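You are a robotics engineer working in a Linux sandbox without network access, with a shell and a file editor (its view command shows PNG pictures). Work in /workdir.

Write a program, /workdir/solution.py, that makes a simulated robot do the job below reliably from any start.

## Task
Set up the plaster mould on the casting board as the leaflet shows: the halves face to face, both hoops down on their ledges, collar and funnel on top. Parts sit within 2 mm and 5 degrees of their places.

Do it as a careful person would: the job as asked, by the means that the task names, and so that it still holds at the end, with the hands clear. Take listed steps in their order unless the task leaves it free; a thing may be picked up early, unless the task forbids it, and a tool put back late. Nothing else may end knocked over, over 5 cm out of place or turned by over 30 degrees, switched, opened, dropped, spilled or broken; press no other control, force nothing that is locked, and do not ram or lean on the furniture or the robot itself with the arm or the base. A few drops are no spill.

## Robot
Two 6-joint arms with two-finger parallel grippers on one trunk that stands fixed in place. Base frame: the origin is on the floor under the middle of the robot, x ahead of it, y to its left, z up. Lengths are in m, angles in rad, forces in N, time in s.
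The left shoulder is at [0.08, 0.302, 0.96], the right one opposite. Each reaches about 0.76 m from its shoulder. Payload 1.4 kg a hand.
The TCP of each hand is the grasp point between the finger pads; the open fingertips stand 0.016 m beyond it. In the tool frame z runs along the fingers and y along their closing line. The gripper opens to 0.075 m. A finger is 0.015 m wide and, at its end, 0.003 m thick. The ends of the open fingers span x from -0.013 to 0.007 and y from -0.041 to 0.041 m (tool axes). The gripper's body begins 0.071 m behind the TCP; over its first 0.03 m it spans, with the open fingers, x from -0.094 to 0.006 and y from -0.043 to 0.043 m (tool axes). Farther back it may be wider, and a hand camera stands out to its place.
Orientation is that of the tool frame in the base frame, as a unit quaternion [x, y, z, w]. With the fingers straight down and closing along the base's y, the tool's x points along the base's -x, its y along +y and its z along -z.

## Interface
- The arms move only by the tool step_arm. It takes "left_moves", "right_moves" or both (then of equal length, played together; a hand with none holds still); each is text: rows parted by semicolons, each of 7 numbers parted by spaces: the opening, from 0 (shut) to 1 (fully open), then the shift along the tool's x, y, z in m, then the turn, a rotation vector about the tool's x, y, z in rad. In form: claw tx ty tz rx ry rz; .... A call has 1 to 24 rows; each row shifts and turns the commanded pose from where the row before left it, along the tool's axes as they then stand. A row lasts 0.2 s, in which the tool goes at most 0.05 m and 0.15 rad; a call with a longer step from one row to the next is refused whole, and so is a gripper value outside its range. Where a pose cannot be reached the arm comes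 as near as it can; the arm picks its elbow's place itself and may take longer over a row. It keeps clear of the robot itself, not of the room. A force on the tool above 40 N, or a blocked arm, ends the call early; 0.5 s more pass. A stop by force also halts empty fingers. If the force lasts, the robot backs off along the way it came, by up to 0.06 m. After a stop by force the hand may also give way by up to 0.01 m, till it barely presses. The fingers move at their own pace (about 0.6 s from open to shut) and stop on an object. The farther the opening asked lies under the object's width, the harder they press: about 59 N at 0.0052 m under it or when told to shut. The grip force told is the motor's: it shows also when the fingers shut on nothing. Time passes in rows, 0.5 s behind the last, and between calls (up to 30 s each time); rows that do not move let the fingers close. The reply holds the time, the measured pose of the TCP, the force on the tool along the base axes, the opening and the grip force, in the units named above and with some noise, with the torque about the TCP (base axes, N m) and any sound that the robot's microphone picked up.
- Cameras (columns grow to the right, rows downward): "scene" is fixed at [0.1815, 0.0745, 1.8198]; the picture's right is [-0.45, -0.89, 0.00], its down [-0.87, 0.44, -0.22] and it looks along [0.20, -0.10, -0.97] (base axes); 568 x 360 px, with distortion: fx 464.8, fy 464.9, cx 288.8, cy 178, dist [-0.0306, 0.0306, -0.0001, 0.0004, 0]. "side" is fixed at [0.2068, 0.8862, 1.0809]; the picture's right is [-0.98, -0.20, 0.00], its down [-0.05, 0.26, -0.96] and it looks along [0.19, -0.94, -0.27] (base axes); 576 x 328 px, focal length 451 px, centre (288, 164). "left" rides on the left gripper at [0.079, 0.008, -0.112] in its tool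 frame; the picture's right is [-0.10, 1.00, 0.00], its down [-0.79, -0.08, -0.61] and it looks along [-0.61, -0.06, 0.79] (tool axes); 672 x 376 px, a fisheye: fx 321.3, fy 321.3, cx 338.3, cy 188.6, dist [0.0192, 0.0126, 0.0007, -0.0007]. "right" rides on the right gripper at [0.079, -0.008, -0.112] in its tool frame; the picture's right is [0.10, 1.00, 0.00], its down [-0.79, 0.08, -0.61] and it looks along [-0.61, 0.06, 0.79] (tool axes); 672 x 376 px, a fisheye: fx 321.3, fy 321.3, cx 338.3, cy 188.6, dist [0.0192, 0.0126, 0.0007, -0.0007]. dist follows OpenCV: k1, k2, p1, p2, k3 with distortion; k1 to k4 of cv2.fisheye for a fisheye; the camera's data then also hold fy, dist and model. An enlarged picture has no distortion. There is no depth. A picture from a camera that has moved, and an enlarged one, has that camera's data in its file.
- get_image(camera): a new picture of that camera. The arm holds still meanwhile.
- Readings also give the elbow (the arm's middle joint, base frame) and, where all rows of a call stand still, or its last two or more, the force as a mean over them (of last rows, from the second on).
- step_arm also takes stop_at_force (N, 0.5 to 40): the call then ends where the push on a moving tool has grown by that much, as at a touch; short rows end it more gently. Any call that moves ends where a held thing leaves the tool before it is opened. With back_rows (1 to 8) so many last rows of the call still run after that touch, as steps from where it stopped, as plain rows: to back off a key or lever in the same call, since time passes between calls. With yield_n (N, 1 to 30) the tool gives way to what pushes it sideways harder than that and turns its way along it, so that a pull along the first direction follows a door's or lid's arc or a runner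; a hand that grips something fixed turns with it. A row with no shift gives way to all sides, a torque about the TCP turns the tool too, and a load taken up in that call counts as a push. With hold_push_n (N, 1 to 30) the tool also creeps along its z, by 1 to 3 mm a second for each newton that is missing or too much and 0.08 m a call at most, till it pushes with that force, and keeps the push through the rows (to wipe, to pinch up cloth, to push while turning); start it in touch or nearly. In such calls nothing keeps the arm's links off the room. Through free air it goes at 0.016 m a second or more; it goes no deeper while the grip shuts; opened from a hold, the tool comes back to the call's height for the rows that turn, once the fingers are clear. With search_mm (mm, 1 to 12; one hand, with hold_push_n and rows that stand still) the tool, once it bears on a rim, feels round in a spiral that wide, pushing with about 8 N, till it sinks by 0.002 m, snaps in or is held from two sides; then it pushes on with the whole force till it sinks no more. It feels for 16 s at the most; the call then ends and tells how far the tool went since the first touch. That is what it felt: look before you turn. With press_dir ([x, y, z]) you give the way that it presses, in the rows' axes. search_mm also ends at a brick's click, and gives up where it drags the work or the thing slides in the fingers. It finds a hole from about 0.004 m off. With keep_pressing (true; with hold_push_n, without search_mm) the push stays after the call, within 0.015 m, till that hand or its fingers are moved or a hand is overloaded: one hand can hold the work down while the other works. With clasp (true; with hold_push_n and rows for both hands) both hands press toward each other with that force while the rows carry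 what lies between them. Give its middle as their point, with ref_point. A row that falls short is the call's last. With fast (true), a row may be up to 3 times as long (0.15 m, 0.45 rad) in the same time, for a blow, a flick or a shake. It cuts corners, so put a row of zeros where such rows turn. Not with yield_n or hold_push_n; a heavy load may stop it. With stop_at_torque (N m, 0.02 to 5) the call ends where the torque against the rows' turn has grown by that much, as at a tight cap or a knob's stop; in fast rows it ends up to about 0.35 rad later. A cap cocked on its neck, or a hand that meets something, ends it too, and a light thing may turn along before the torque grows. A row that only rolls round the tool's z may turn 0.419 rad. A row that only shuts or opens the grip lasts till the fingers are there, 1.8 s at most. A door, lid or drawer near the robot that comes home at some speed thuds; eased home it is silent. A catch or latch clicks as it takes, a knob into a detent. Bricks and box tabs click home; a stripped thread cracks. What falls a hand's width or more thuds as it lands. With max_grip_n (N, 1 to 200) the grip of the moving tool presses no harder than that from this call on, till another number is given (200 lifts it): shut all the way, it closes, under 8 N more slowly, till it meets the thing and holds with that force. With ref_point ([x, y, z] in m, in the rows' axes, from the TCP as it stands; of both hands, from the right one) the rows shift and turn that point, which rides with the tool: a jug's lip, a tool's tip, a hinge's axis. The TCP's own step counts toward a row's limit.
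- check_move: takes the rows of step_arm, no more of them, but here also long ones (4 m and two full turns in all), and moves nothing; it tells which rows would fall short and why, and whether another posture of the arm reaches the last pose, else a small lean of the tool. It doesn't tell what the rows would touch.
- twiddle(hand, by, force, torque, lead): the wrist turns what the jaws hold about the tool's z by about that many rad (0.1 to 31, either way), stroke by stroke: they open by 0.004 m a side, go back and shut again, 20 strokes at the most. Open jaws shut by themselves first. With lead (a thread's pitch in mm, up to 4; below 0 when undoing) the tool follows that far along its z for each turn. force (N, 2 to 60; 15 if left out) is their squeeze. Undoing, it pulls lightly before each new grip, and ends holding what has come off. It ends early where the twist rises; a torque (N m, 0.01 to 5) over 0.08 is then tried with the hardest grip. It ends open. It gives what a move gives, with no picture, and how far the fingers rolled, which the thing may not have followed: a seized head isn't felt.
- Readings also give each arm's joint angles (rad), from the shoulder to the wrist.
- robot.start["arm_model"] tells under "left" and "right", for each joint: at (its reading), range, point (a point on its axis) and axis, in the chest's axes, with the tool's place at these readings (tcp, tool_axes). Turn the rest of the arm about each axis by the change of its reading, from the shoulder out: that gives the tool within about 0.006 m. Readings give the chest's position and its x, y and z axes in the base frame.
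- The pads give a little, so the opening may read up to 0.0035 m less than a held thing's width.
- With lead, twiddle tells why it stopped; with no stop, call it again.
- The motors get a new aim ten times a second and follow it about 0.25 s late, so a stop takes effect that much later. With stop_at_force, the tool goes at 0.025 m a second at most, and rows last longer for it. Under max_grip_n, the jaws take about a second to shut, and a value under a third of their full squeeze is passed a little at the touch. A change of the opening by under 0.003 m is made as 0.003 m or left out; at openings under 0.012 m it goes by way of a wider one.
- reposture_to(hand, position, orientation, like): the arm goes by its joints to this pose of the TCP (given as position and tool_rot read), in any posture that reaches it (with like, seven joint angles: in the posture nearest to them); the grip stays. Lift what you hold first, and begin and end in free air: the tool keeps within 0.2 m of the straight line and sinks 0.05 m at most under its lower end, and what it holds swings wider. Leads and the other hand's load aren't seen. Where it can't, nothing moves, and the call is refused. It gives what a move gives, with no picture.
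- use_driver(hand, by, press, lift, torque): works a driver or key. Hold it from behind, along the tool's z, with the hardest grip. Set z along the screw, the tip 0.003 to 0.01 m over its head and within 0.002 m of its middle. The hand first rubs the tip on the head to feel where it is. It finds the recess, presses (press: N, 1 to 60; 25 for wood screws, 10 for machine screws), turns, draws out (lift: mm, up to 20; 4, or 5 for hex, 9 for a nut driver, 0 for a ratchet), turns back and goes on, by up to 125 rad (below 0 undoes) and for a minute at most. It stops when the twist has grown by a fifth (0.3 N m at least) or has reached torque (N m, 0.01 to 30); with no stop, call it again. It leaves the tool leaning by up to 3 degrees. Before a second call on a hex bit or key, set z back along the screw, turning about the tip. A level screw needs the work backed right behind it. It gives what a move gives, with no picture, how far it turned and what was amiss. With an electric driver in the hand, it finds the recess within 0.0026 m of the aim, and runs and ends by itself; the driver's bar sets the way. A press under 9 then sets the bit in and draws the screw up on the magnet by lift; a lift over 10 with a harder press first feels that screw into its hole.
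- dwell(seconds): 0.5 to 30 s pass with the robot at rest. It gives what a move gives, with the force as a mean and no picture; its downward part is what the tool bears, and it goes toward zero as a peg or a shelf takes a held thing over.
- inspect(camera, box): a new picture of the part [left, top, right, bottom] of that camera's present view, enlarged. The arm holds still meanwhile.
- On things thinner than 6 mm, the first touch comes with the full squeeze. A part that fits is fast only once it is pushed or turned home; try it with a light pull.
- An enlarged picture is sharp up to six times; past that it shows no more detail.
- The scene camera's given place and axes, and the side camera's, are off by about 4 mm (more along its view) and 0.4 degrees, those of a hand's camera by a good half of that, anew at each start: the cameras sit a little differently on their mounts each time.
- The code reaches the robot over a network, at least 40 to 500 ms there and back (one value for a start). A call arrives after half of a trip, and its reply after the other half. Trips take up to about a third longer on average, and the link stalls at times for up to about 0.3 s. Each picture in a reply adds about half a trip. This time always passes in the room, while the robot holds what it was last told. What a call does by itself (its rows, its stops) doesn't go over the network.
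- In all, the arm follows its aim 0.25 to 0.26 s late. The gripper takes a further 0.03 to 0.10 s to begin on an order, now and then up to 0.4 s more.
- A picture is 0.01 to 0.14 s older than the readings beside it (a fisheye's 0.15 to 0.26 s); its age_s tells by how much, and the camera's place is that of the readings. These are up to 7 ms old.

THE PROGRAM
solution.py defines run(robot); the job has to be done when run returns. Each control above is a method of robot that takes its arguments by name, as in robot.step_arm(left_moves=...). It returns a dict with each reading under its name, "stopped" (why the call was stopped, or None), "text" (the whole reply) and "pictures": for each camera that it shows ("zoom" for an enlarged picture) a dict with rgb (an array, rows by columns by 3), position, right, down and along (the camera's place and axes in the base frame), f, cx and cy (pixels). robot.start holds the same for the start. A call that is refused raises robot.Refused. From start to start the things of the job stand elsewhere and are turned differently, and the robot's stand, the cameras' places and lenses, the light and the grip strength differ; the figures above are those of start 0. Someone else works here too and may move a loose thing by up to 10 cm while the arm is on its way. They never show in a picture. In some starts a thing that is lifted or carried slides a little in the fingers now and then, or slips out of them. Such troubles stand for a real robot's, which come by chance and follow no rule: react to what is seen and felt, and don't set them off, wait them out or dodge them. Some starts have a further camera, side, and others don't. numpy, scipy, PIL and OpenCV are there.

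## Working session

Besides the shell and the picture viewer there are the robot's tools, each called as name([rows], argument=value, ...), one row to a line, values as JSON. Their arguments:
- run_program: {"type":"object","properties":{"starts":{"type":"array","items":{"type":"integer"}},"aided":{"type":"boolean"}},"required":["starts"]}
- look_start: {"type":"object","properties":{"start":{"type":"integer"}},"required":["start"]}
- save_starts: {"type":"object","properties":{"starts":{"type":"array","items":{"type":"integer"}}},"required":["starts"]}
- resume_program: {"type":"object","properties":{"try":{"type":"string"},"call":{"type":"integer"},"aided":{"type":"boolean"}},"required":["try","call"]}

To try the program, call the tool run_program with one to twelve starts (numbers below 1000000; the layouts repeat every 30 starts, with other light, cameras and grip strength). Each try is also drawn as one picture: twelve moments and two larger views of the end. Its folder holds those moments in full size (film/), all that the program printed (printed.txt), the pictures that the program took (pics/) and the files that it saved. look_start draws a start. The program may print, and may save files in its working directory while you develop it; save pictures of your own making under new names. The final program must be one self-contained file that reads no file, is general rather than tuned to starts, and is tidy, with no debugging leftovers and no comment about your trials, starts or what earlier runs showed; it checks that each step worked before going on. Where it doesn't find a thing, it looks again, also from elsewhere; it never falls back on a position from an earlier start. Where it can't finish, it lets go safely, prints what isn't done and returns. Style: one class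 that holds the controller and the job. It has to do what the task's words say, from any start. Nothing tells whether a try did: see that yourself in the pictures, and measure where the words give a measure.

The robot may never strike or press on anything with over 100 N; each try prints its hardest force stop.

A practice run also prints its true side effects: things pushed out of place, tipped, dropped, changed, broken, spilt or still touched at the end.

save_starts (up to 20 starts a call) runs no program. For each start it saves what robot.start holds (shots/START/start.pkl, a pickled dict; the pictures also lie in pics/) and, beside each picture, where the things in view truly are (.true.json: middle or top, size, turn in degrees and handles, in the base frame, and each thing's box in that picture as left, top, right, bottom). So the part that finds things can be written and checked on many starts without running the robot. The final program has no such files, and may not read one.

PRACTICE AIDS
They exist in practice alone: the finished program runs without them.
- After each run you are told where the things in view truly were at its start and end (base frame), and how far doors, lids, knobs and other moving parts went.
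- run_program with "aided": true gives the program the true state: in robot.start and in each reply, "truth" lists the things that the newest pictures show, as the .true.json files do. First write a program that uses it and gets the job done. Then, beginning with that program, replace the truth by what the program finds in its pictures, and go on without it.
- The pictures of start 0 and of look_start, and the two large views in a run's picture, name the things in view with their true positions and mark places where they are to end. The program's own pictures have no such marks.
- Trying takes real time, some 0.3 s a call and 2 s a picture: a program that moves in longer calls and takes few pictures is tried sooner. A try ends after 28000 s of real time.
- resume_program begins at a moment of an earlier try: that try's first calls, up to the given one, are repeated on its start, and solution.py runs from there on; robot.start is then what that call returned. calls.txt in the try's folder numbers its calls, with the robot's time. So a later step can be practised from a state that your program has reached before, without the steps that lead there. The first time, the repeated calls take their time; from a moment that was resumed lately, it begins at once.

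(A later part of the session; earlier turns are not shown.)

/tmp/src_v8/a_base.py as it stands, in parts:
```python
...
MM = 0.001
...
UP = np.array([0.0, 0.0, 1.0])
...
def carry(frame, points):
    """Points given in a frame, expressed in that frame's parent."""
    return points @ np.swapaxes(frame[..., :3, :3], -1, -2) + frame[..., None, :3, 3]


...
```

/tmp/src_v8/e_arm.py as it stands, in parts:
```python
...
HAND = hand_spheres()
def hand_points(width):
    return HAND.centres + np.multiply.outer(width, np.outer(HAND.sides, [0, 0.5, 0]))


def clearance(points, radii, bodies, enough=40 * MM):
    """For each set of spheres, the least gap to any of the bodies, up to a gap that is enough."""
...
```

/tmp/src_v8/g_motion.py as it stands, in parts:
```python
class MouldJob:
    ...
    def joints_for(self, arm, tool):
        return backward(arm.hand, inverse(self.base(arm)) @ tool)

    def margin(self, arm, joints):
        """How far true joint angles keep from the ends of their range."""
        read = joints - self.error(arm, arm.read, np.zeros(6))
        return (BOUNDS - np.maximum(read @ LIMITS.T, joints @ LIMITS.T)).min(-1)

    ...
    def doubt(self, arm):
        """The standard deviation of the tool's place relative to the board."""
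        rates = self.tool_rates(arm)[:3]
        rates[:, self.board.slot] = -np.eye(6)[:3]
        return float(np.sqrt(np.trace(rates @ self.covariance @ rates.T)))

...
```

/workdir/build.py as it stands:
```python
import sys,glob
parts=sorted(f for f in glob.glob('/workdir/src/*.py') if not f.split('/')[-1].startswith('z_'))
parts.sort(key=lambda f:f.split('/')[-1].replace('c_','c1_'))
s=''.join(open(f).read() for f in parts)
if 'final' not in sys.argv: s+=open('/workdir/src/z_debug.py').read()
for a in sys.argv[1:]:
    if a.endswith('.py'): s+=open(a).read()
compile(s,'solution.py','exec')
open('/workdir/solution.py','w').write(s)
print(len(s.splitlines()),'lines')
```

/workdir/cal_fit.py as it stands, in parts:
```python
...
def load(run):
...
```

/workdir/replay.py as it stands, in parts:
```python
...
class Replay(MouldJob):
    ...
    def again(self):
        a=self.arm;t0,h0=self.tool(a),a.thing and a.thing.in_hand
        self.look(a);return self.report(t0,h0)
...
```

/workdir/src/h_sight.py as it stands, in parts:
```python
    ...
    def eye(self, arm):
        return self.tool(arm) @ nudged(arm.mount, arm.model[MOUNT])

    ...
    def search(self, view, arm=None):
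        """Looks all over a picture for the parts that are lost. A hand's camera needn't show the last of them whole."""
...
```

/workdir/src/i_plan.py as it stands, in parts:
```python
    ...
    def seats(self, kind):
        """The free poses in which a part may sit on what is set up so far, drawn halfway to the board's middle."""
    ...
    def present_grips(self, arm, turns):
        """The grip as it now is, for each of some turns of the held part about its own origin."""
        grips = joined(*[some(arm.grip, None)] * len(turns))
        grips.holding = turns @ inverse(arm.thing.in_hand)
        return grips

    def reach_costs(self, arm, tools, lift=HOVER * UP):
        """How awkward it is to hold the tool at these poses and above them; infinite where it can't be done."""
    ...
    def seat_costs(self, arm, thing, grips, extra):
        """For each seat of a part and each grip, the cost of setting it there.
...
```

```bash
cd /workdir; cat replay.py; cat src/e_arm.py src/f_kit.py
```

```text
import sys,pickle,json,glob,time,re,zlib
from solution import *
np.set_printoptions(suppress=True,linewidth=200,precision=2)
UN=np.array([MM]*3+[DEG]*3)
START=pickle.load(open('/workdir/shots/0/start.pkl','rb'))
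def pic(f):
    j=json.load(open(f));j['rgb']=cv2.imread(f[:-4]+'png')[:,:,::-1];return j
class Replay(MouldJob):
    def __init__(self,run,n):
        super().__init__(Record(start=START))
        d='/workdir/runs/'+run
        s=pickle.loads(zlib.decompress(open(f'{d}/s{n:03d}.pkz','rb').read()))
        fresh=self.things
        self.arms,self.things,self.covariance,self.table,self.easel,self.clutter=(s[k] for k in ('arms','things','covariance','table','easel','clutter'))
        for t,f in zip(self.things,fresh):
            t.shape=SHAPES[t.kind]
            for k,v in vars(f).items(): vars(t).setdefault(k,v)
        self.board,self.holder=self.things[:2];self.arm=[a for a in self.arms if a.hand==s['arm']][0]
        self.view=make_view(pic(sorted(glob.glob(d+'/pics/*_zoom.json'),key=lambda f:int(f.split('/')[-1].split('_')[0]))[n-1]));self.drawn=[];self.surveys=1
    def picture(self,camera,region): return self.view
    def come_to_rest(self,arm): pass
    def absorb(self,r):
        self.drawn.append(r.edges);super().absorb(r)
    def predicted(self,name):
        v=self.view;v.pose=self.eye(self.arm)
        b=[Record(shape=t.shape,pose=t.pose) for t in self.things if t.pose is not None];n=len(b)
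        e=expected_edges(v,b+[Record(shape=hand_shape(self.arm.width,False),pose=self.tool(self.arm))]+self.scenery(),range(n))
        e.found=np.ones(len(e.pixels),bool);self.dump(name,[e])
    def dump(self,name,edges=None):
        im=np.ascontiguousarray(self.view.rgb[:,:,::-1].astype(np.uint8))
        for e in edges or self.drawn:
            for u,ok,o in zip(e.pixels,e.found,e.outline):
                cv2.circle(im,tuple(np.round(u*8).astype(int)),11,((0,200,0) if o else (255,120,0)) if ok else ((0,0,255) if o else (255,0,255)),-1,cv2.LINE_AA,3)
        cv2.imwrite(name,im)
    def report(self,t0,h0):
        a=self.arm
        return ' '.join(['tool',str(gap(t0,self.tool(a))/UN)]+[f"{t.kind}{'*'*bool(t.arm)}:{t.count}/{t.support:.2f}" for t in self.things if t.pose is not None and t.count>=15]+(['slid',str(gap(h0,a.thing.in_hand)/UN)] if a.thing else []))
    def again(self):
        a=self.arm;t0,h0=self.tool(a),a.thing and a.thing.in_hand
        self.look(a);return self.report(t0,h0)
if __name__=='__main__':
    for n in sys.argv[2:]:
        j=Replay(sys.argv[1],int(n))
        if j.arm.mount is not None: j.predicted(f'/tmp/p{n}.png')
        print(n,j.again());j.dump(f'/tmp/f{n}.png')


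# ---------------------------------------------------------------- the arms

SIDES = {"left": 1.0, "right": -1.0}
UPPER_ARM, FOREARM, WRIST, TCP = 0.264, (0.245, 0.0, 0.06), 0.074, (-0.044, 0.0, -0.1663)
JOINT_AXES = (2, 1, 1, 1, 0, 2)
# The joints' range is LIMITS @ joints <= BOUNDS; the last row lets the wrist bend less when the arm is stretched.
LIMITS = np.r_[-np.eye(6), np.eye(6), [[0, 0, -0.33, 1, 0, 0]]]
BOUNDS = np.array([2.583, 1.536, -0.48, 1.536, -0.035, 2.059, 3.019, 2.059, 3.054, 1.536, 3.107, 2.059, 1.22])
PARKED = np.array([-0.9, 0.0, 1.45, 1.45, 1.57, 0.0])
AHEAD = np.array([0.0, 0.1, 1.75, 1.25, 1.57, 0.0])
LINK_WEIGHTS = ((1, 14.4, (0, 0, 0.132)), (2, 9.6, (0.12, 0, 0.05)),
                (3, 4.6, (0.01, 0, -0.055)), (5, 9.8, (-0.01, 0, -0.05)))
FRICTION = np.array([3.3, 4.0, 1.5, 7.0, 5.0, 5.3]) * 1e-3
FRICTION_PER_TORQUE = np.array([0, 1.1, 1.5, 0, 0, 0]) * 1e-3
SCATTER = np.array([1.0, 3.5, 5.0, 3.5, 2.5, 2.0]) * 1e-3
DROOP = np.array([0, 8, 8, 0, 0, 0]) * 1e-3
READING_SPREAD = np.array([0.12 * MM] * 3 + [0.6e-3] * 3)
PLAY = np.array([3.0, 0.7, 0.5, 0.5, 0.6, 0.6]) * 1e-3
FULL_OPENING = 75 * MM
HAND_GAZE = np.array([-0.61, 0, 0.79])

# What the pictures teach about an arm, six numbers each: joint offsets, sag per torque, play, a passing joint error,
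# a nudge of the arm's base and one of the camera on its mount.
OFFSETS, PASSING, BASE, MOUNT = (slice(6 * i, 6 * i + 6) for i in (0, 3, 4, 5))
ARM_MEAN = np.r_[np.zeros(6), np.array([0, 1, 2, 6, 3, 0]) * 1e-3, PLAY, np.zeros(10), -0.6 * DEG, np.zeros(7)]
ARM_SPREAD = np.r_[np.array([1, 1.3, 1.3, 2.5, 2.5, 2.5]) * DEG, np.array([0, 1.5, 3, 5, 4, 0]) * 1e-3, 0.4 * PLAY,
                   np.repeat([1.5e-3, 2e-3, 2.5 * MM, 0.4 * DEG, 2.5 * MM, 0.25 * DEG], 3)]


def joint_signs(hand):
    return np.array([-SIDES[hand], 1, 1, 1, SIDES[hand], SIDES[hand]])


def shoulder(hand):
    return np.array([0.06, 0.3 * SIDES[hand], 0.96])


def links(hand, joints):
    """The frames of an arm's six links and of its tool, for one set of joint angles or an array of them."""
    angles = (np.asarray(joints) - np.array([0, 0, 1, 1, 1, 0]) * np.pi / 2) * joint_signs(hand)
    places = (shoulder(hand), (0.02, 0, 0), (0, 0, UPPER_ARM), FOREARM, (0, 0, -WRIST), (0, 0, 0))
    frames = [np.eye(4)]
    for i, (place, axis) in enumerate(zip(places, JOINT_AXES)):
        frames.append(frames[-1] @ pose(place, turn(axis, angles[..., i])))
    return frames[1:] + [frames[-1] @ pose(TCP, DOWNWARD)]


def forward(hand, joints):
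    return links(hand, joints)[-1]


def backward(hand, tool):
    """The joint angles for tool poses; where one is out of reach the elbow comes out straight."""
    x, z = -tool[..., :3, 0], tool[..., :3, 2]
    wrist = tool[..., :3, 3] - TCP[0] * x + TCP[2] * z - shoulder(hand)
    swing = np.arctan2(wrist[..., 1], wrist[..., 0])
    x, z, wrist = (np.einsum("...ji,...j->i...", turn(2, swing), v) for v in (x, z, wrist))
    aside, pitch = np.arcsin(np.clip(z[1], -1, 1)), np.arctan2(-z[0], -z[2])
    out, up = wrist[0] - 0.02 + WRIST * np.sin(pitch), wrist[2] + WRIST * np.cos(pitch)
    forearm = size(FOREARM)
    bend = np.arccos(np.clip((out ** 2 + up ** 2 - UPPER_ARM ** 2 - forearm ** 2) / (2 * UPPER_ARM * forearm), -1, 1))
    lift = np.arctan2(out, up) - np.arctan2(forearm * np.sin(bend), UPPER_ARM + forearm * np.cos(bend))
    elbow = bend + np.arctan2(FOREARM[2], FOREARM[0])
    ahead, above = np.cos(pitch) * x[0] - np.sin(pitch) * x[2], np.sin(pitch) * x[0] + np.cos(pitch) * x[2]
    roll = np.arctan2(np.cos(aside) * x[1] + np.sin(aside) * above, ahead)
    angles = np.stack([swing, lift, elbow, pitch + np.pi - lift - elbow, aside, roll], -1)
    return angles * joint_signs(hand) + np.array([0, 0, 0, 0, np.pi / 2, 0])


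def jacobian(hand, joints):
    """The nudge of the tool for each joint's turn, and the torque of gravity on each joint."""
    frames = links(hand, joints)
    axes = np.array([f[:3, axis] for f, axis in zip(frames, JOINT_AXES)]) * joint_signs(hand)[:, None]
    origins = np.array([f[:3, 3] for f in frames[:6]])
    torques = np.zeros(6)
    for link, weight, centre in LINK_WEIGHTS:
        arms = carry(frames[link], np.array([centre])) - origins
        torques[:link + 1] -= weight * np.cross(axes, arms)[:link + 1, 2]
    return np.r_[np.cross(axes, frames[6][:3, 3] - origins).T, axes.T], torques


def arm_prior(hand):
    """The covariance of an arm's model: joint offsets turn the tool, but ahead of the shoulder they hardly shift it."""
    spread = np.diag(ARM_SPREAD)
    spread[BASE, OFFSETS][:3] = -jacobian(hand, AHEAD)[0][:3] * ARM_SPREAD[OFFSETS]
    return spread @ spread.T


def displaced(hand, joints, by):
    """Joint angles that shift the tool by about that much, giving up its orientation first where the reach ends."""
    goal, weights = shifted(forward(hand, joints), by), np.array([1, 1, 1, 0.08, 0.08, 0.08])
    bounds = np.maximum(BOUNDS - 0.06, LIMITS @ joints)
    for _ in range(10):
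        room = bounds - LIMITS @ joints
        rates = np.r_[jacobian(hand, joints)[0] * weights[:, None], 3 * LIMITS[room < 0]]
        miss = np.r_[gap(forward(hand, joints), goal) * weights, 3 * room[room < 0]]
        step = np.linalg.solve(rates.T @ rates + 3e-4 * np.eye(6), rates.T @ miss)
        joints = joints + step / max(size(step) / 0.4, 1)
    return joints


def lever(offset):
    """How a nudge of a body shows at a point that lies this far from its origin."""
    out = np.eye(6)
    out[:3, 3:] = np.cross(offset, np.eye(3))
    return out


def in_parent(frame):
    """Turns nudges along a frame's axes into nudges along its parent's."""
    return np.kron(np.eye(2), frame[:3, :3])


# ---------------------------------------------------------------- the hand (mm, tool frame)

# Sections of a finger from its tip back: z, the span along x, thickness.
FINGER = ((15.3, -6.3, 5.2, 3), (5, -12.8, 6.2, 4.8), (-10, -23.3, 6.2, 7.3),
          (-42, -46.8, 6.2, 19.5), (-62, -94, 6.2, 25))


def hand_shape(width, traced):
    """The hand as its camera sees it: either with edges to be traced, or a little larger, as a mask."""
    paint, grow = ("finger", 0) if traced else ("unknown", 1)
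    solids, half = [box("unknown", -96, 10, -70, 70, -105, -61, edged=False)], width / MM / 2
    for side in (1, -1):
        rings = [ring(x0 - grow, x1 + grow, *sorted(side * (half + y) for y in (-grow / 2, thick + grow)), z + grow)
                 for z, x0, x1, thick in FINGER]
        solids += [solid(paint, *rings[i:i + 2], edged=traced and i < 3) for i in range(4)]
    form = shape(solids)
    front = form.points[:, 2] > -38 * MM
    form.points, form.tangents = form.points[front], form.tangents[front]
    return form


def hand_spheres():
    """Spheres that cover the shut hand, and the side to which each moves as it opens."""
    depths, *profile = np.array(((16, -7.5, 7.5, 3),) + FINGER[1:])[::-1].T
    spheres = []
    for z in (16, 11, 6, 1, -5, -12, -20, -30, -42, -52, -62):
        x0, x1, thick = (np.interp(z, depths, values) for values in profile)
        for x in np.linspace(x0, max(x1, 7.5), int((x1 - x0) / (5 if z > -10 else 11)) + 2):
            spheres += [(x, side * y, z, 0, side) for side in (1, -1) for y in (0, thick)]
    for z in np.r_[-62:-42:3, -42:-20:7]:
        x0, _, thick = (np.interp(z, depths, values) for values in profile)
        spheres += [(x0, side * y, z, 3, side) for side in (1, -1) for y in np.linspace(3, thick, 4)]
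    spheres += [(x, y, -80, 11, 0) for x in np.linspace(-86, -2, 7) for y in np.linspace(-42, 42, 7)]
    spheres += [(-44, 0, -120, 32, 0), (-85, 0, -110, 20, 0), (-44, 0, -240, 50, 0), (88, 0, -124, 23, 0)]
    spheres += [(x, 0, -124, 9, 0) for x in (0, 18, 36, 54)]
    spheres += [(*point, 35, 0) for point in circle(-44, 0, 55, -170, 8)]
    spheres = np.array(spheres, float)
    return Record(centres=spheres[:, :3] * MM, radii=spheres[:, 3] * MM, sides=spheres[:, 4])


HAND = hand_spheres()


def hand_points(width):
    return HAND.centres + np.multiply.outer(width, np.outer(HAND.sides, [0, 0.5, 0]))


def clearance(points, radii, bodies, enough=40 * MM):
    """For each set of spheres, the least gap to any of the bodies, up to a gap that is enough."""
    flat = points.reshape(-1, 3)
    radii = np.broadcast_to(radii, points.shape[:-1]).ravel()
    gaps = np.full(len(flat), float(enough))
    lows, highs = (np.ascontiguousarray(flat.T + sign * (radii + enough)) for sign in (-1, 1))
    for body in bodies:
        corners = carry(body.pose, body.shape.corners)
        near = np.flatnonzero(((lows < corners.max(0)[:, None]) & (highs > corners.min(0)[:, None])).all(0))
        local = (flat[near] - body.pose[:3, 3]) @ body.pose[:3, :3]
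        faces = np.min([(part.normals @ local.T - part.offsets[:, None]).max(0) for part in body.shape.solids], axis=0)
        gaps[near] = np.minimum(gaps[near], faces - radii[near])
    return gaps.reshape(points.shape[:-1]).min(-1)


# ---------------------------------------------------------------- how the parts are held and where they go

PAD_DEPTH = 8 * MM
LEANS = np.arange(-42, 61, 6) * DEG
LEVEL_LEANS = np.r_[-114:-50:12, 66, 72:130:9] * DEG
ROUND = np.arange(24) * 15 * DEG
SKEWS = np.array([-20, -14, -7, 7, 14, 20]) * DEG
TILTS = np.array([-9, -5, 5, 9]) * DEG
ALONG = (-37, -29, -20, -10, 0, 10, 20, 29, 37)


def pinches(width, offsets, heights, yaws=(0, np.pi), leans=LEANS, skews=(0,), tilts=(0,), frame=np.eye(4), cost=0.0):
    """Grips across the y of a frame within a part, leaning about the closing line (lengths in mm).

    taking and holding are the tool's poses in the part's frame before and after the pads have squared it up, by the
    angle twist. A twisted grip reaches farther but is too unsure to seat a part with.
    """
    choices = np.meshgrid(offsets, heights, leans, yaws, skews, tilts)
    offset, height, lean, yaw, skew, slant = (choice.ravel() for choice in choices)
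    axes = turn(2, yaw) @ turn(1, -lean) @ DOWNWARD
    pads = np.c_[offset, np.zeros(len(offset)), height] * MM
    twisted = turn(2, skew) @ turn(0, slant) @ axes
    taking, holding = (frame @ pose(pads - PAD_DEPTH * a[:, :, 2], a) for a in (twisted, axes))
    off_centre = ((offset - np.median(offsets)) / 25) ** 2 + (height - min(heights)) / 12
    return Record(taking=taking, holding=holding, twist=np.hypot(skew, slant), width=np.full(len(pads), width * MM),
                  opening=np.minimum(FULL_OPENING, (width + 22) * MM + np.abs(skew) * 0.04),
                  cost=cost + off_centre + (skew / (4 * DEG)) ** 2 + (slant / (2 * DEG)) ** 2)


def joined(*families):
    return Record(**{name: np.concatenate([vars(family)[name] for family in families]) for name in vars(families[0])})


def some(grips, index):
    return Record(**{name: values[index] for name, values in vars(grips).items()})


def crosswise(x):
    return pose([x * MM, 0, 0], turn(2, np.pi / 2))


def block_grips(width, offsets):
    return joined(pinches(width, offsets, (11, 14, 17)), pinches(width, offsets[::2], (15,), skews=SKEWS, cost=8),
                  pinches(width, offsets[::2], (16, 19), skews=SKEWS, tilts=TILTS, cost=8))


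def hoop_grips(length, width):
    """Grips across the whole hoop, and on the wall at either end."""
    ends = [pinches(2.85, (-12, 0, 12), (12, 14.5), frame=crosswise(side * (length - 2.85) / 2), cost=4)
            for side in (1, -1)]
    return joined(pinches(width, ALONG, (11, 13, 15)), *ends)


def half_grips():
    """Grips near the top of a half, and for one that lies on its side also grips round its middle."""
    return joined(pinches(45.8, (-13, -8, -3, 2, 7), (63, 66, 69)),
                  pinches(41.9, (-16, 16), (63, 66, 69), frame=crosswise(-3.05), cost=5),
                  pinches(51.8, (-8, -2, 4), (38,), leans=LEVEL_LEANS, cost=3),
                  pinches(45.8, (-8, -2, 4), (63,), leans=LEVEL_LEANS, cost=3),
                  pinches(44.9, (-19, 19), (45,), leans=LEVEL_LEANS, frame=crosswise(-1.55), cost=5),
                  pinches(41.9, (-14, 14), (63,), leans=LEVEL_LEANS, frame=crosswise(-3.05), cost=5))


def funnel_grips():
    """Grips across the rim; dearer where the hand's camera would look into the mouth and not see the stem."""
    grips = joined(pinches(52.4, (0,), (42,), ROUND), pinches(52.4, (0,), (42,), ROUND, LEVEL_LEANS, cost=3))
    grips.cost += 6 * np.exp(-(np.arccos(-grips.holding[:, 2, :3] @ HAND_GAZE) / (30 * DEG)) ** 2)
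    return grips


def clear_of_itself(form, grips):
    """Those grips for which the hand comes down round the part and shuts on it with the pads alone."""
    part, rooms = [Record(shape=form, pose=np.eye(4))], []
    for first in range(0, len(grips.cost), 200):
        batch = some(grips, slice(first, first + 200))
        sweep = pose(np.outer((0, 0.01, 0.025), UP)) @ batch.taking[:, None]
        opened = clearance(carry(sweep, hand_points(batch.opening)[:, None]), HAND.radii, part, 3 * MM).min(1)
        shut = clearance(carry(batch.holding, hand_points(batch.width + 5 * MM)), HAND.radii, part, 3 * MM)
        rooms.append(np.minimum(opened, shut))
    return some(grips, np.concatenate(rooms) > 2.4 * MM)


def toppled(form, axis, angle):
    """The pose over the table of a part that has tipped over by so many degrees."""
    axes = turn(axis, angle * DEG)
    return pose(-np.r_[(axes @ form.middle)[:2], (form.corners @ axes[2]).min()], axes)


def kind_of_part(name, paint, period, weight=0.0, entry=0, rise=0, seat=(0, 0, 0), grips=None, rest=0, falls=(), sag=0):
    """period: the turn after which it looks the same; weight in N; seat: its place on what bears it; entry: the height
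    over its seat at which it engages; rise: the height from which it is lowered; rest: its height over the table (mm);
    falls: the axes and angles by which it may tip over; sag: by how much it is left to sink on when it is laid down."""
    return name, Record(paint=paint, period=period, weight=weight, entry=entry * MM, rise=rise * MM, rest=rest * MM,
                        seat=np.array(seat) * MM, grips=grips and clear_of_itself(SHAPES[name], grips),
                        rests=[pose(rest * MM * UP)] + [toppled(SHAPES[name], *fall) for fall in falls],
                        releases=pose(axes=turn(1, -sag * DEG) @ turn(2, np.arange(0, 2 * np.pi - DEG, period))))


KIT = dict([
    kind_of_part("board", "board", np.pi),
    kind_of_part("foot", "plaster", np.pi, 1.8, 6, 32, (0, 0, 20.7), block_grips(58, ALONG)),
    kind_of_part("half", "plaster", 2 * np.pi, 2.4, 6, 40, (24, 0, 20), half_grips(),
                 falls=((1, -90), (1, 95), (0, -95), (0, 95))),
    kind_of_part("blue", "blue", np.pi, 0.2, 34, 78, (0, 0, 17.8), hoop_grips(97, 59)),
    kind_of_part("red", "red", np.pi, 0.2, 28, 46, (0, 0, 52), hoop_grips(91, 53)),
    kind_of_part("collar", "plaster", np.pi, 1.2, 6, 30, (0, 0, 80), block_grips(46, ALONG[1:-1])),
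    kind_of_part("funnel", "yellow", 15 * DEG, 0.2, 14, 32, (0, 0, 6), funnel_grips(),
                 rest=7, falls=((1, 62),), sag=12)])
STEPS = ("foot", "half", "half", "blue", "red", "collar", "funnel")
AFTER_HALVES = ("blue", "red", "collar")
SEARCH_ORDER = ((("board",), 0.55), (("yellow",), 0.42), (("blue", "bluish"), 0.55), (("red",), 0.55),
                (("plaster", "unknown", "bluish"), 0.6))
SEEN = 0.45
WORK_MIDDLE = np.array([0.43, 0.07])
HAND_VIEW = (150, 0, 526, 376)
LOOKOUTS = [[np.r_[first + swing, AHEAD[1:]] for swing in (0.0, 0.55, 1.1)] for first in (0.0, 0.2, -0.2)]
RELAY_COST = 10.0
MOST_MOVES, MOST_SETBACKS = 80, 24
SQUEEZE = 35.0
HOVER, VIEWING = 55 * MM, 125 * MM
ASKEW = pose(axes=np.r_[[np.eye(3)], turn(0, [-0.15, 0.15]), turn(1, [-0.15, 0.15])])
SCENE_SPREAD = np.array([7 * MM, 7 * MM, 3 * MM, 0, 0, 0.5 * DEG])
PICTURE_NOISE = np.array([0.15 * MM] * 3 + [0.12 * DEG] * 3)
MISS_WEIGHTS = np.array([1, 1, 0.4, 0.04, 0.04, 0.045])
JOINT_SETS = np.array(list(product((0, 1), repeat=6)))
TABLE_LEVEL = Record(shape=shape([box("table", 100, 1500, -1500, 1500, -100, 0, edged=False)]), pose=pose(TABLE * UP))
TRUNK = Record(shape=SHAPES["trunk"], pose=np.eye(4))
ROUTE_CHOICES = sorted(product((0, 0.07, 0.1, 0.13, 0.16, 0.2, 0.24, 0.3), (0, 0.1, 0.22)), key=sum)


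def among(thing, things):
    return any(thing is other for other in things)


def yaws_of(kind, rest, step):
    """The turns about the vertical in which a part that rests in this way looks different."""
    return np.arange(0, (2 * np.pi if tilt(rest) else KIT[kind].period) - DEG, step)


def on_table(across, angle):
    return np.array([across, across, 0, 0, 0, angle])


def in_air(across, angle):
    return np.repeat([across, angle], 3)


def in_pads(along, angle):
    return np.array([along, 0, along, 0, angle, 0])


def way_in(height, beside):
    """Where a part is, in its seat's frame, at a height over it: beside another part, it curves in above the keys."""
    return np.array([max(height - 6 * MM, 0) ** 2 / 0.06 * beside, 0, height])


def between_pads(in_hand, holding):
    """A part's pose in the hand once the pads have centred it and turned its sides flat against them."""
    pads = carry(holding, PAD_DEPTH * UP[None])[0]
    squared = nudged(in_hand @ pose(pads), np.r_[np.zeros(3), np.cross(in_hand[:3, :3] @ holding[:3, 1], [0, 1, 0])])
    return shifted(squared, [0, -squared[1, 3], 0]) @ pose(-pads)
```

save_starts(starts=[1020,1021,1022,1023,1024,1025,1026,1027,1028,1029,1030,1031,1032,1033,1034,1035,1036,1037,1038,1039])

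```text
shots/1020: start.pkl, pics/000_scene.true.json, pics/000_right.true.json, pics/000_left.true.json, pics/000_side.true.json
shots/1021: start.pkl, pics/000_scene.true.json, pics/000_right.true.json, pics/000_left.true.json, pics/000_side.true.json
shots/1022: start.pkl, pics/000_scene.true.json, pics/000_right.true.json, pics/000_left.true.json, pics/000_side.true.json
shots/1023: start.pkl, pics/000_scene.true.json, pics/000_right.true.json, pics/000_left.true.json, pics/000_side.true.json
shots/1024: start.pkl, pics/000_scene.true.json, pics/000_right.true.json, pics/000_left.true.json, pics/000_side.true.json
shots/1025: start.pkl, pics/000_scene.true.json, pics/000_right.true.json, pics/000_left.true.json, pics/000_side.true.json
shots/1026: start.pkl, pics/000_scene.true.json, pics/000_right.true.json, pics/000_left.true.json, pics/000_side.true.json
shots/1027: start.pkl, pics/000_scene.true.json, pics/000_right.true.json, pics/000_left.true.json, pics/000_side.true.json
shots/1028: start.pkl, pics/000_scene.true.json, pics/000_right.true.json, pics/000_left.true.json, pics/000_side.true.json
shots/1029: start.pkl, pics/000_scene.true.json, pics/000_right.true.json, pics/000_left.true.json, pics/000_side.true.json
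shots/1030: start.pkl, pics/000_scene.true.json, pics/000_right.true.json, pics/000_left.true.json, pics/000_side.true.json
shots/1031: start.pkl, pics/000_scene.true.json, pics/000_right.true.json, pics/000_left.true.json, pics/000_side.true.json
shots/1032: start.pkl, pics/000_scene.true.json, pics/000_right.true.json, pics/000_left.true.json, pics/000_side.true.json
shots/1033: start.pkl, pics/000_scene.true.json, pics/000_right.true.json, pics/000_left.true.json, pics/000_side.true.json
shots/1034: start.pkl, pics/000_scene.true.json, pics/000_right.true.json, pics/000_left.true.json, pics/000_side.true.json
shots/1035: start.pkl, pics/000_scene.true.json, pics/000_right.true.json, pics/000_left.true.json, pics/000_side.true.json
shots/1036: start.pkl, pics/000_scene.true.json, pics/000_right.true.json, pics/000_left.true.json, pics/000_side.true.json
shots/1037: start.pkl, pics/000_scene.true.json, pics/000_right.true.json, pics/000_left.true.json, pics/000_side.true.json
shots/1038: start.pkl, pics/000_scene.true.json, pics/000_right.true.json, pics/000_left.true.json, pics/000_side.true.json
shots/1039: start.pkl, pics/000_scene.true.json, pics/000_right.true.json, pics/000_left.true.json, pics/000_side.true.json
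```

save_starts(starts=[1040,1041,1042,1043,1044,1045,1046,1047,1048,1049,1050,1051,1052,1053,1054,1055,1056,1057,1058,1059])

```text
shots/1040: start.pkl, pics/000_scene.true.json, pics/000_right.true.json, pics/000_left.true.json, pics/000_side.true.json
shots/1041: start.pkl, pics/000_scene.true.json, pics/000_right.true.json, pics/000_left.true.json, pics/000_side.true.json
shots/1042: start.pkl, pics/000_scene.true.json, pics/000_right.true.json, pics/000_left.true.json, pics/000_side.true.json
shots/1043: start.pkl, pics/000_scene.true.json, pics/000_right.true.json, pics/000_left.true.json, pics/000_side.true.json
shots/1044: start.pkl, pics/000_scene.true.json, pics/000_right.true.json, pics/000_left.true.json, pics/000_side.true.json
shots/1045: start.pkl, pics/000_scene.true.json, pics/000_right.true.json, pics/000_left.true.json, pics/000_side.true.json
shots/1046: start.pkl, pics/000_scene.true.json, pics/000_right.true.json, pics/000_left.true.json, pics/000_side.true.json
shots/1047: start.pkl, pics/000_scene.true.json, pics/000_right.true.json, pics/000_left.true.json, pics/000_side.true.json
shots/1048: start.pkl, pics/000_scene.true.json, pics/000_right.true.json, pics/000_left.true.json, pics/000_side.true.json
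shots/1049: start.pkl, pics/000_scene.true.json, pics/000_right.true.json, pics/000_left.true.json, pics/000_side.true.json
shots/1050: start.pkl, pics/000_scene.true.json, pics/000_right.true.json, pics/000_left.true.json, pics/000_side.true.json
shots/1051: start.pkl, pics/000_scene.true.json, pics/000_right.true.json, pics/000_left.true.json, pics/000_side.true.json
shots/1052: start.pkl, pics/000_scene.true.json, pics/000_right.true.json, pics/000_left.true.json, pics/000_side.true.json
shots/1053: start.pkl, pics/000_scene.true.json, pics/000_right.true.json, pics/000_left.true.json, pics/000_side.true.json
shots/1054: start.pkl, pics/000_scene.true.json, pics/000_right.true.json, pics/000_left.true.json, pics/000_side.true.json
shots/1055: start.pkl, pics/000_scene.true.json, pics/000_right.true.json, pics/000_left.true.json, pics/000_side.true.json
shots/1056: start.pkl, pics/000_scene.true.json, pics/000_right.true.json, pics/000_left.true.json, pics/000_side.true.json
shots/1057: start.pkl, pics/000_scene.true.json, pics/000_right.true.json, pics/000_left.true.json, pics/000_side.true.json
shots/1058: start.pkl, pics/000_scene.true.json, pics/000_right.true.json, pics/000_left.true.json, pics/000_side.true.json
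shots/1059: start.pkl, pics/000_scene.true.json, pics/000_right.true.json, pics/000_left.true.json, pics/000_side.true.json
```

save_starts(starts=[1067,1097,1127,1157,1187,1217,1247,1277,1307,1337,1367,1397,1427,1457,1487,1517,1547,1577,1607,1637])

```text
shots/1067: start.pkl, pics/000_scene.true.json, pics/000_right.true.json, pics/000_left.true.json, pics/000_side.true.json
shots/1097: start.pkl, pics/000_scene.true.json, pics/000_right.true.json, pics/000_left.true.json, pics/000_side.true.json
shots/1127: start.pkl, pics/000_scene.true.json, pics/000_right.true.json, pics/000_left.true.json, pics/000_side.true.json
shots/1157: start.pkl, pics/000_scene.true.json, pics/000_right.true.json, pics/000_left.true.json, pics/000_side.true.json
shots/1187: start.pkl, pics/000_scene.true.json, pics/000_right.true.json, pics/000_left.true.json, pics/000_side.true.json
shots/1217: start.pkl, pics/000_scene.true.json, pics/000_right.true.json, pics/000_left.true.json, pics/000_side.true.json
shots/1247: start.pkl, pics/000_scene.true.json, pics/000_right.true.json, pics/000_left.true.json, pics/000_side.true.json
shots/1277: start.pkl, pics/000_scene.true.json, pics/000_right.true.json, pics/000_left.true.json, pics/000_side.true.json
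shots/1307: start.pkl, pics/000_scene.true.json, pics/000_right.true.json, pics/000_left.true.json, pics/000_side.true.json
shots/1337: start.pkl, pics/000_scene.true.json, pics/000_right.true.json, pics/000_left.true.json, pics/000_side.true.json
shots/1367: start.pkl, pics/000_scene.true.json, pics/000_right.true.json, pics/000_left.true.json, pics/000_side.true.json
shots/1397: start.pkl, pics/000_scene.true.json, pics/000_right.true.json, pics/000_left.true.json, pics/000_side.true.json
shots/1427: start.pkl, pics/000_scene.true.json, pics/000_right.true.json, pics/000_left.true.json, pics/000_side.true.json
shots/1457: start.pkl, pics/000_scene.true.json, pics/000_right.true.json, pics/000_left.true.json, pics/000_side.true.json
shots/1487: start.pkl, pics/000_scene.true.json, pics/000_right.true.json, pics/000_left.true.json, pics/000_side.true.json
shots/1517: start.pkl, pics/000_scene.true.json, pics/000_right.true.json, pics/000_left.true.json, pics/000_side.true.json
shots/1547: start.pkl, pics/000_scene.true.json, pics/000_right.true.json, pics/000_left.true.json, pics/000_side.true.json
shots/1577: start.pkl, pics/000_scene.true.json, pics/000_right.true.json, pics/000_left.true.json, pics/000_side.true.json
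shots/1607: start.pkl, pics/000_scene.true.json, pics/000_right.true.json, pics/000_left.true.json, pics/000_side.true.json
shots/1637: start.pkl, pics/000_scene.true.json, pics/000_right.true.json, pics/000_left.true.json, pics/000_side.true.json
```

```bash
cd /workdir; cat > t_cams.py <<'E'
import glob,json,re,numpy as np
S={}
for f in glob.glob('runs/*_start*/pics/000_scene.json')+glob.glob('shots/*/pics/*scene.json'):
    s=int(re.search(r'(?:start|shots/)(\d+)',f)[1]);j=json.load(open(f));S[s]=(np.round(j['position'],2).tolist(),round(j['f']),np.round(j['along'],2).tolist())
print(len(S))
for s,v in sorted(S.items(),key=lambda x:-x[1][2][2])[:24]: print(s,s%30,*v)
E
python3 t_cams.py; python3 build.py final; cat > t_tmp.py <<'E'
from replay import *
j=Replay('042_start138',14);j.again();a=j.arm;t=a.thing
g=j.present_grips(a,np.eye(4)[None]);seats=j.seats('foot');tools=seats@g.holding[0]
print('reach',j.reach_costs(a,tools,32*MM*UP),'margin',j.margin(a,j.joints_for(a,tools)),j.doubt(a))
pts=carry(tools,hand_points(g.opening[0]));pts2=carry(tools,hand_points(g.width[0]))
print('board',clearance(pts,HAND.radii,[j.board])/MM,clearance(pts2,HAND.radii,[j.board])/MM)
print('lowest finger over table when set down',(carry(g.holding[0],hand_points(g.opening[0]))[:,2]-HAND.radii).min()/MM, 'planned',(carry(a.grip.holding,hand_points(g.opening[0]))[:,2]-HAND.radii).min()/MM)
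print(j.seat_costs(a,t,g,0.))
E
python3 t_tmp.py
```

```text
226
137 17 [0.24, -0.66, 1.35] 465 [0.19, 0.81, -0.55]
1607 17 [0.27, -0.97, 1.51] 465 [0.05, 0.83, -0.55]
1017 27 [0.05, -0.99, 1.61] 465 [0.24, 0.77, -0.59]
1487 17 [0.8, 0.37, 1.57] 380 [-0.46, -0.4, -0.79]
47 17 [0.71, -0.36, 1.55] 392 [-0.38, 0.44, -0.81]
53 23 [0.05, 0.28, 1.72] 465 [0.3, -0.36, -0.88]
1003 13 [0.31, -0.32, 1.74] 465 [0.18, 0.44, -0.88]
103 13 [0.2, -0.23, 1.74] 465 [0.29, 0.36, -0.89]
1033 13 [0.3, -0.29, 1.75] 465 [0.19, 0.41, -0.89]
32 2 [0.2, -0.26, 1.78] 377 [0.23, 0.36, -0.9]
82 22 [0.36, -0.36, 1.77] 465 [0.15, 0.41, -0.9]
1004 14 [0.12, 0.31, 1.78] 465 [0.26, -0.34, -0.9]
1247 17 [0.18, -0.35, 1.77] 465 [0.18, 0.39, -0.9]
1307 17 [-0.01, -0.41, 2.08] 465 [0.28, 0.32, -0.9]
1042 22 [0.39, -0.36, 1.78] 465 [0.13, 0.43, -0.9]
80 20 [0.16, -0.25, 1.78] 402 [0.26, 0.32, -0.91]
142 22 [0.31, -0.32, 1.78] 454 [0.18, 0.38, -0.91]
1547 17 [0.27, -0.38, 1.76] 465 [0.07, 0.41, -0.91]
1048 28 [0.56, 0.32, 1.8] 402 [-0.07, -0.4, -0.91]
7 7 [0.7, -0.31, 1.77] 462 [-0.22, 0.36, -0.91]
43 13 [0.32, -0.23, 1.77] 465 [0.18, 0.36, -0.92]
39 9 [0.15, 0.23, 1.75] 423 [0.25, -0.3, -0.92]
52 22 [0.31, -0.29, 1.79] 429 [0.21, 0.34, -0.92]
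29 29 [0.22, -0.32, 1.77] 465 [0.24, 0.32, -0.92]
1926 lines
reach [inf inf] margin [-0.54 -0.14] 0.005314650923908086
board [0.67 0.67] [0.67 0.67]
lowest finger over table when set down -0.030893239915383286 planned 3.321796769724491
[[inf]
 [inf]]
```

```bash
cd /workdir; cat > t_tmp.py <<'E'
import glob,json,re,pickle
from solution import *
from t_plan import undist
def pic(f):
    j=json.load(open(f));j['rgb']=cv2.imread(f[:-4]+'png')[:,:,::-1];return j
best={}
P=np.array([[0.0,0.7,0.75],[0.0,-0.7,0.75],[-0.1,0.6,1.1],[-0.1,-0.6,1.1]])
for f in glob.glob('runs/*_start*/pics/000_scene.json')+glob.glob('shots/*/pics/*scene.json'):
    s=int(re.search(r'(?:start|shots/)(\d+)',f)[1]);j=json.load(open(f))
    R=np.array([j['right'],j['down'],j['along']]);q=(P-j['position'])@R.T;u=q[:,:2]/q[:,2:]*j['f']
    sc=(np.abs(u)/[j['cx'],j['cy']]).max()
    if s%30 not in best or sc<best[s%30][0]: best[s%30]=(sc,f)
ims=[]
for l in range(30):
    j=pic(best[l][1]);im=np.ascontiguousarray(j['rgb']);R=np.array([j['right'],j['down'],j['along']])
    for sd in (1,-1):
        a=np.linspace(0.9,1.9,12);Q=np.c_[0.06+0.38*np.cos(a),sd*(0.3+0.38*np.sin(a)),np.full(12,0.75)]
        q=(Q-j['position'])@R.T;u=q[:,:2]/q[:,2:]*j['f']+[j['cx'],j['cy']]
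        cv2.polylines(im,[u.astype(np.int32)],False,(255,0,255),3)
    im=cv2.resize(im,(284,180),interpolation=cv2.INTER_AREA);cv2.putText(im,str(l),(3,16),0,.6,(255,0,0),2);ims.append(im)
cv2.imwrite('tmp.png',np.concatenate([np.concatenate(ims[i:i+5],1) for i in range(0,30,5)])[:,:,::-1])
E
python3 t_tmp.py
```

```text
(no output)
```

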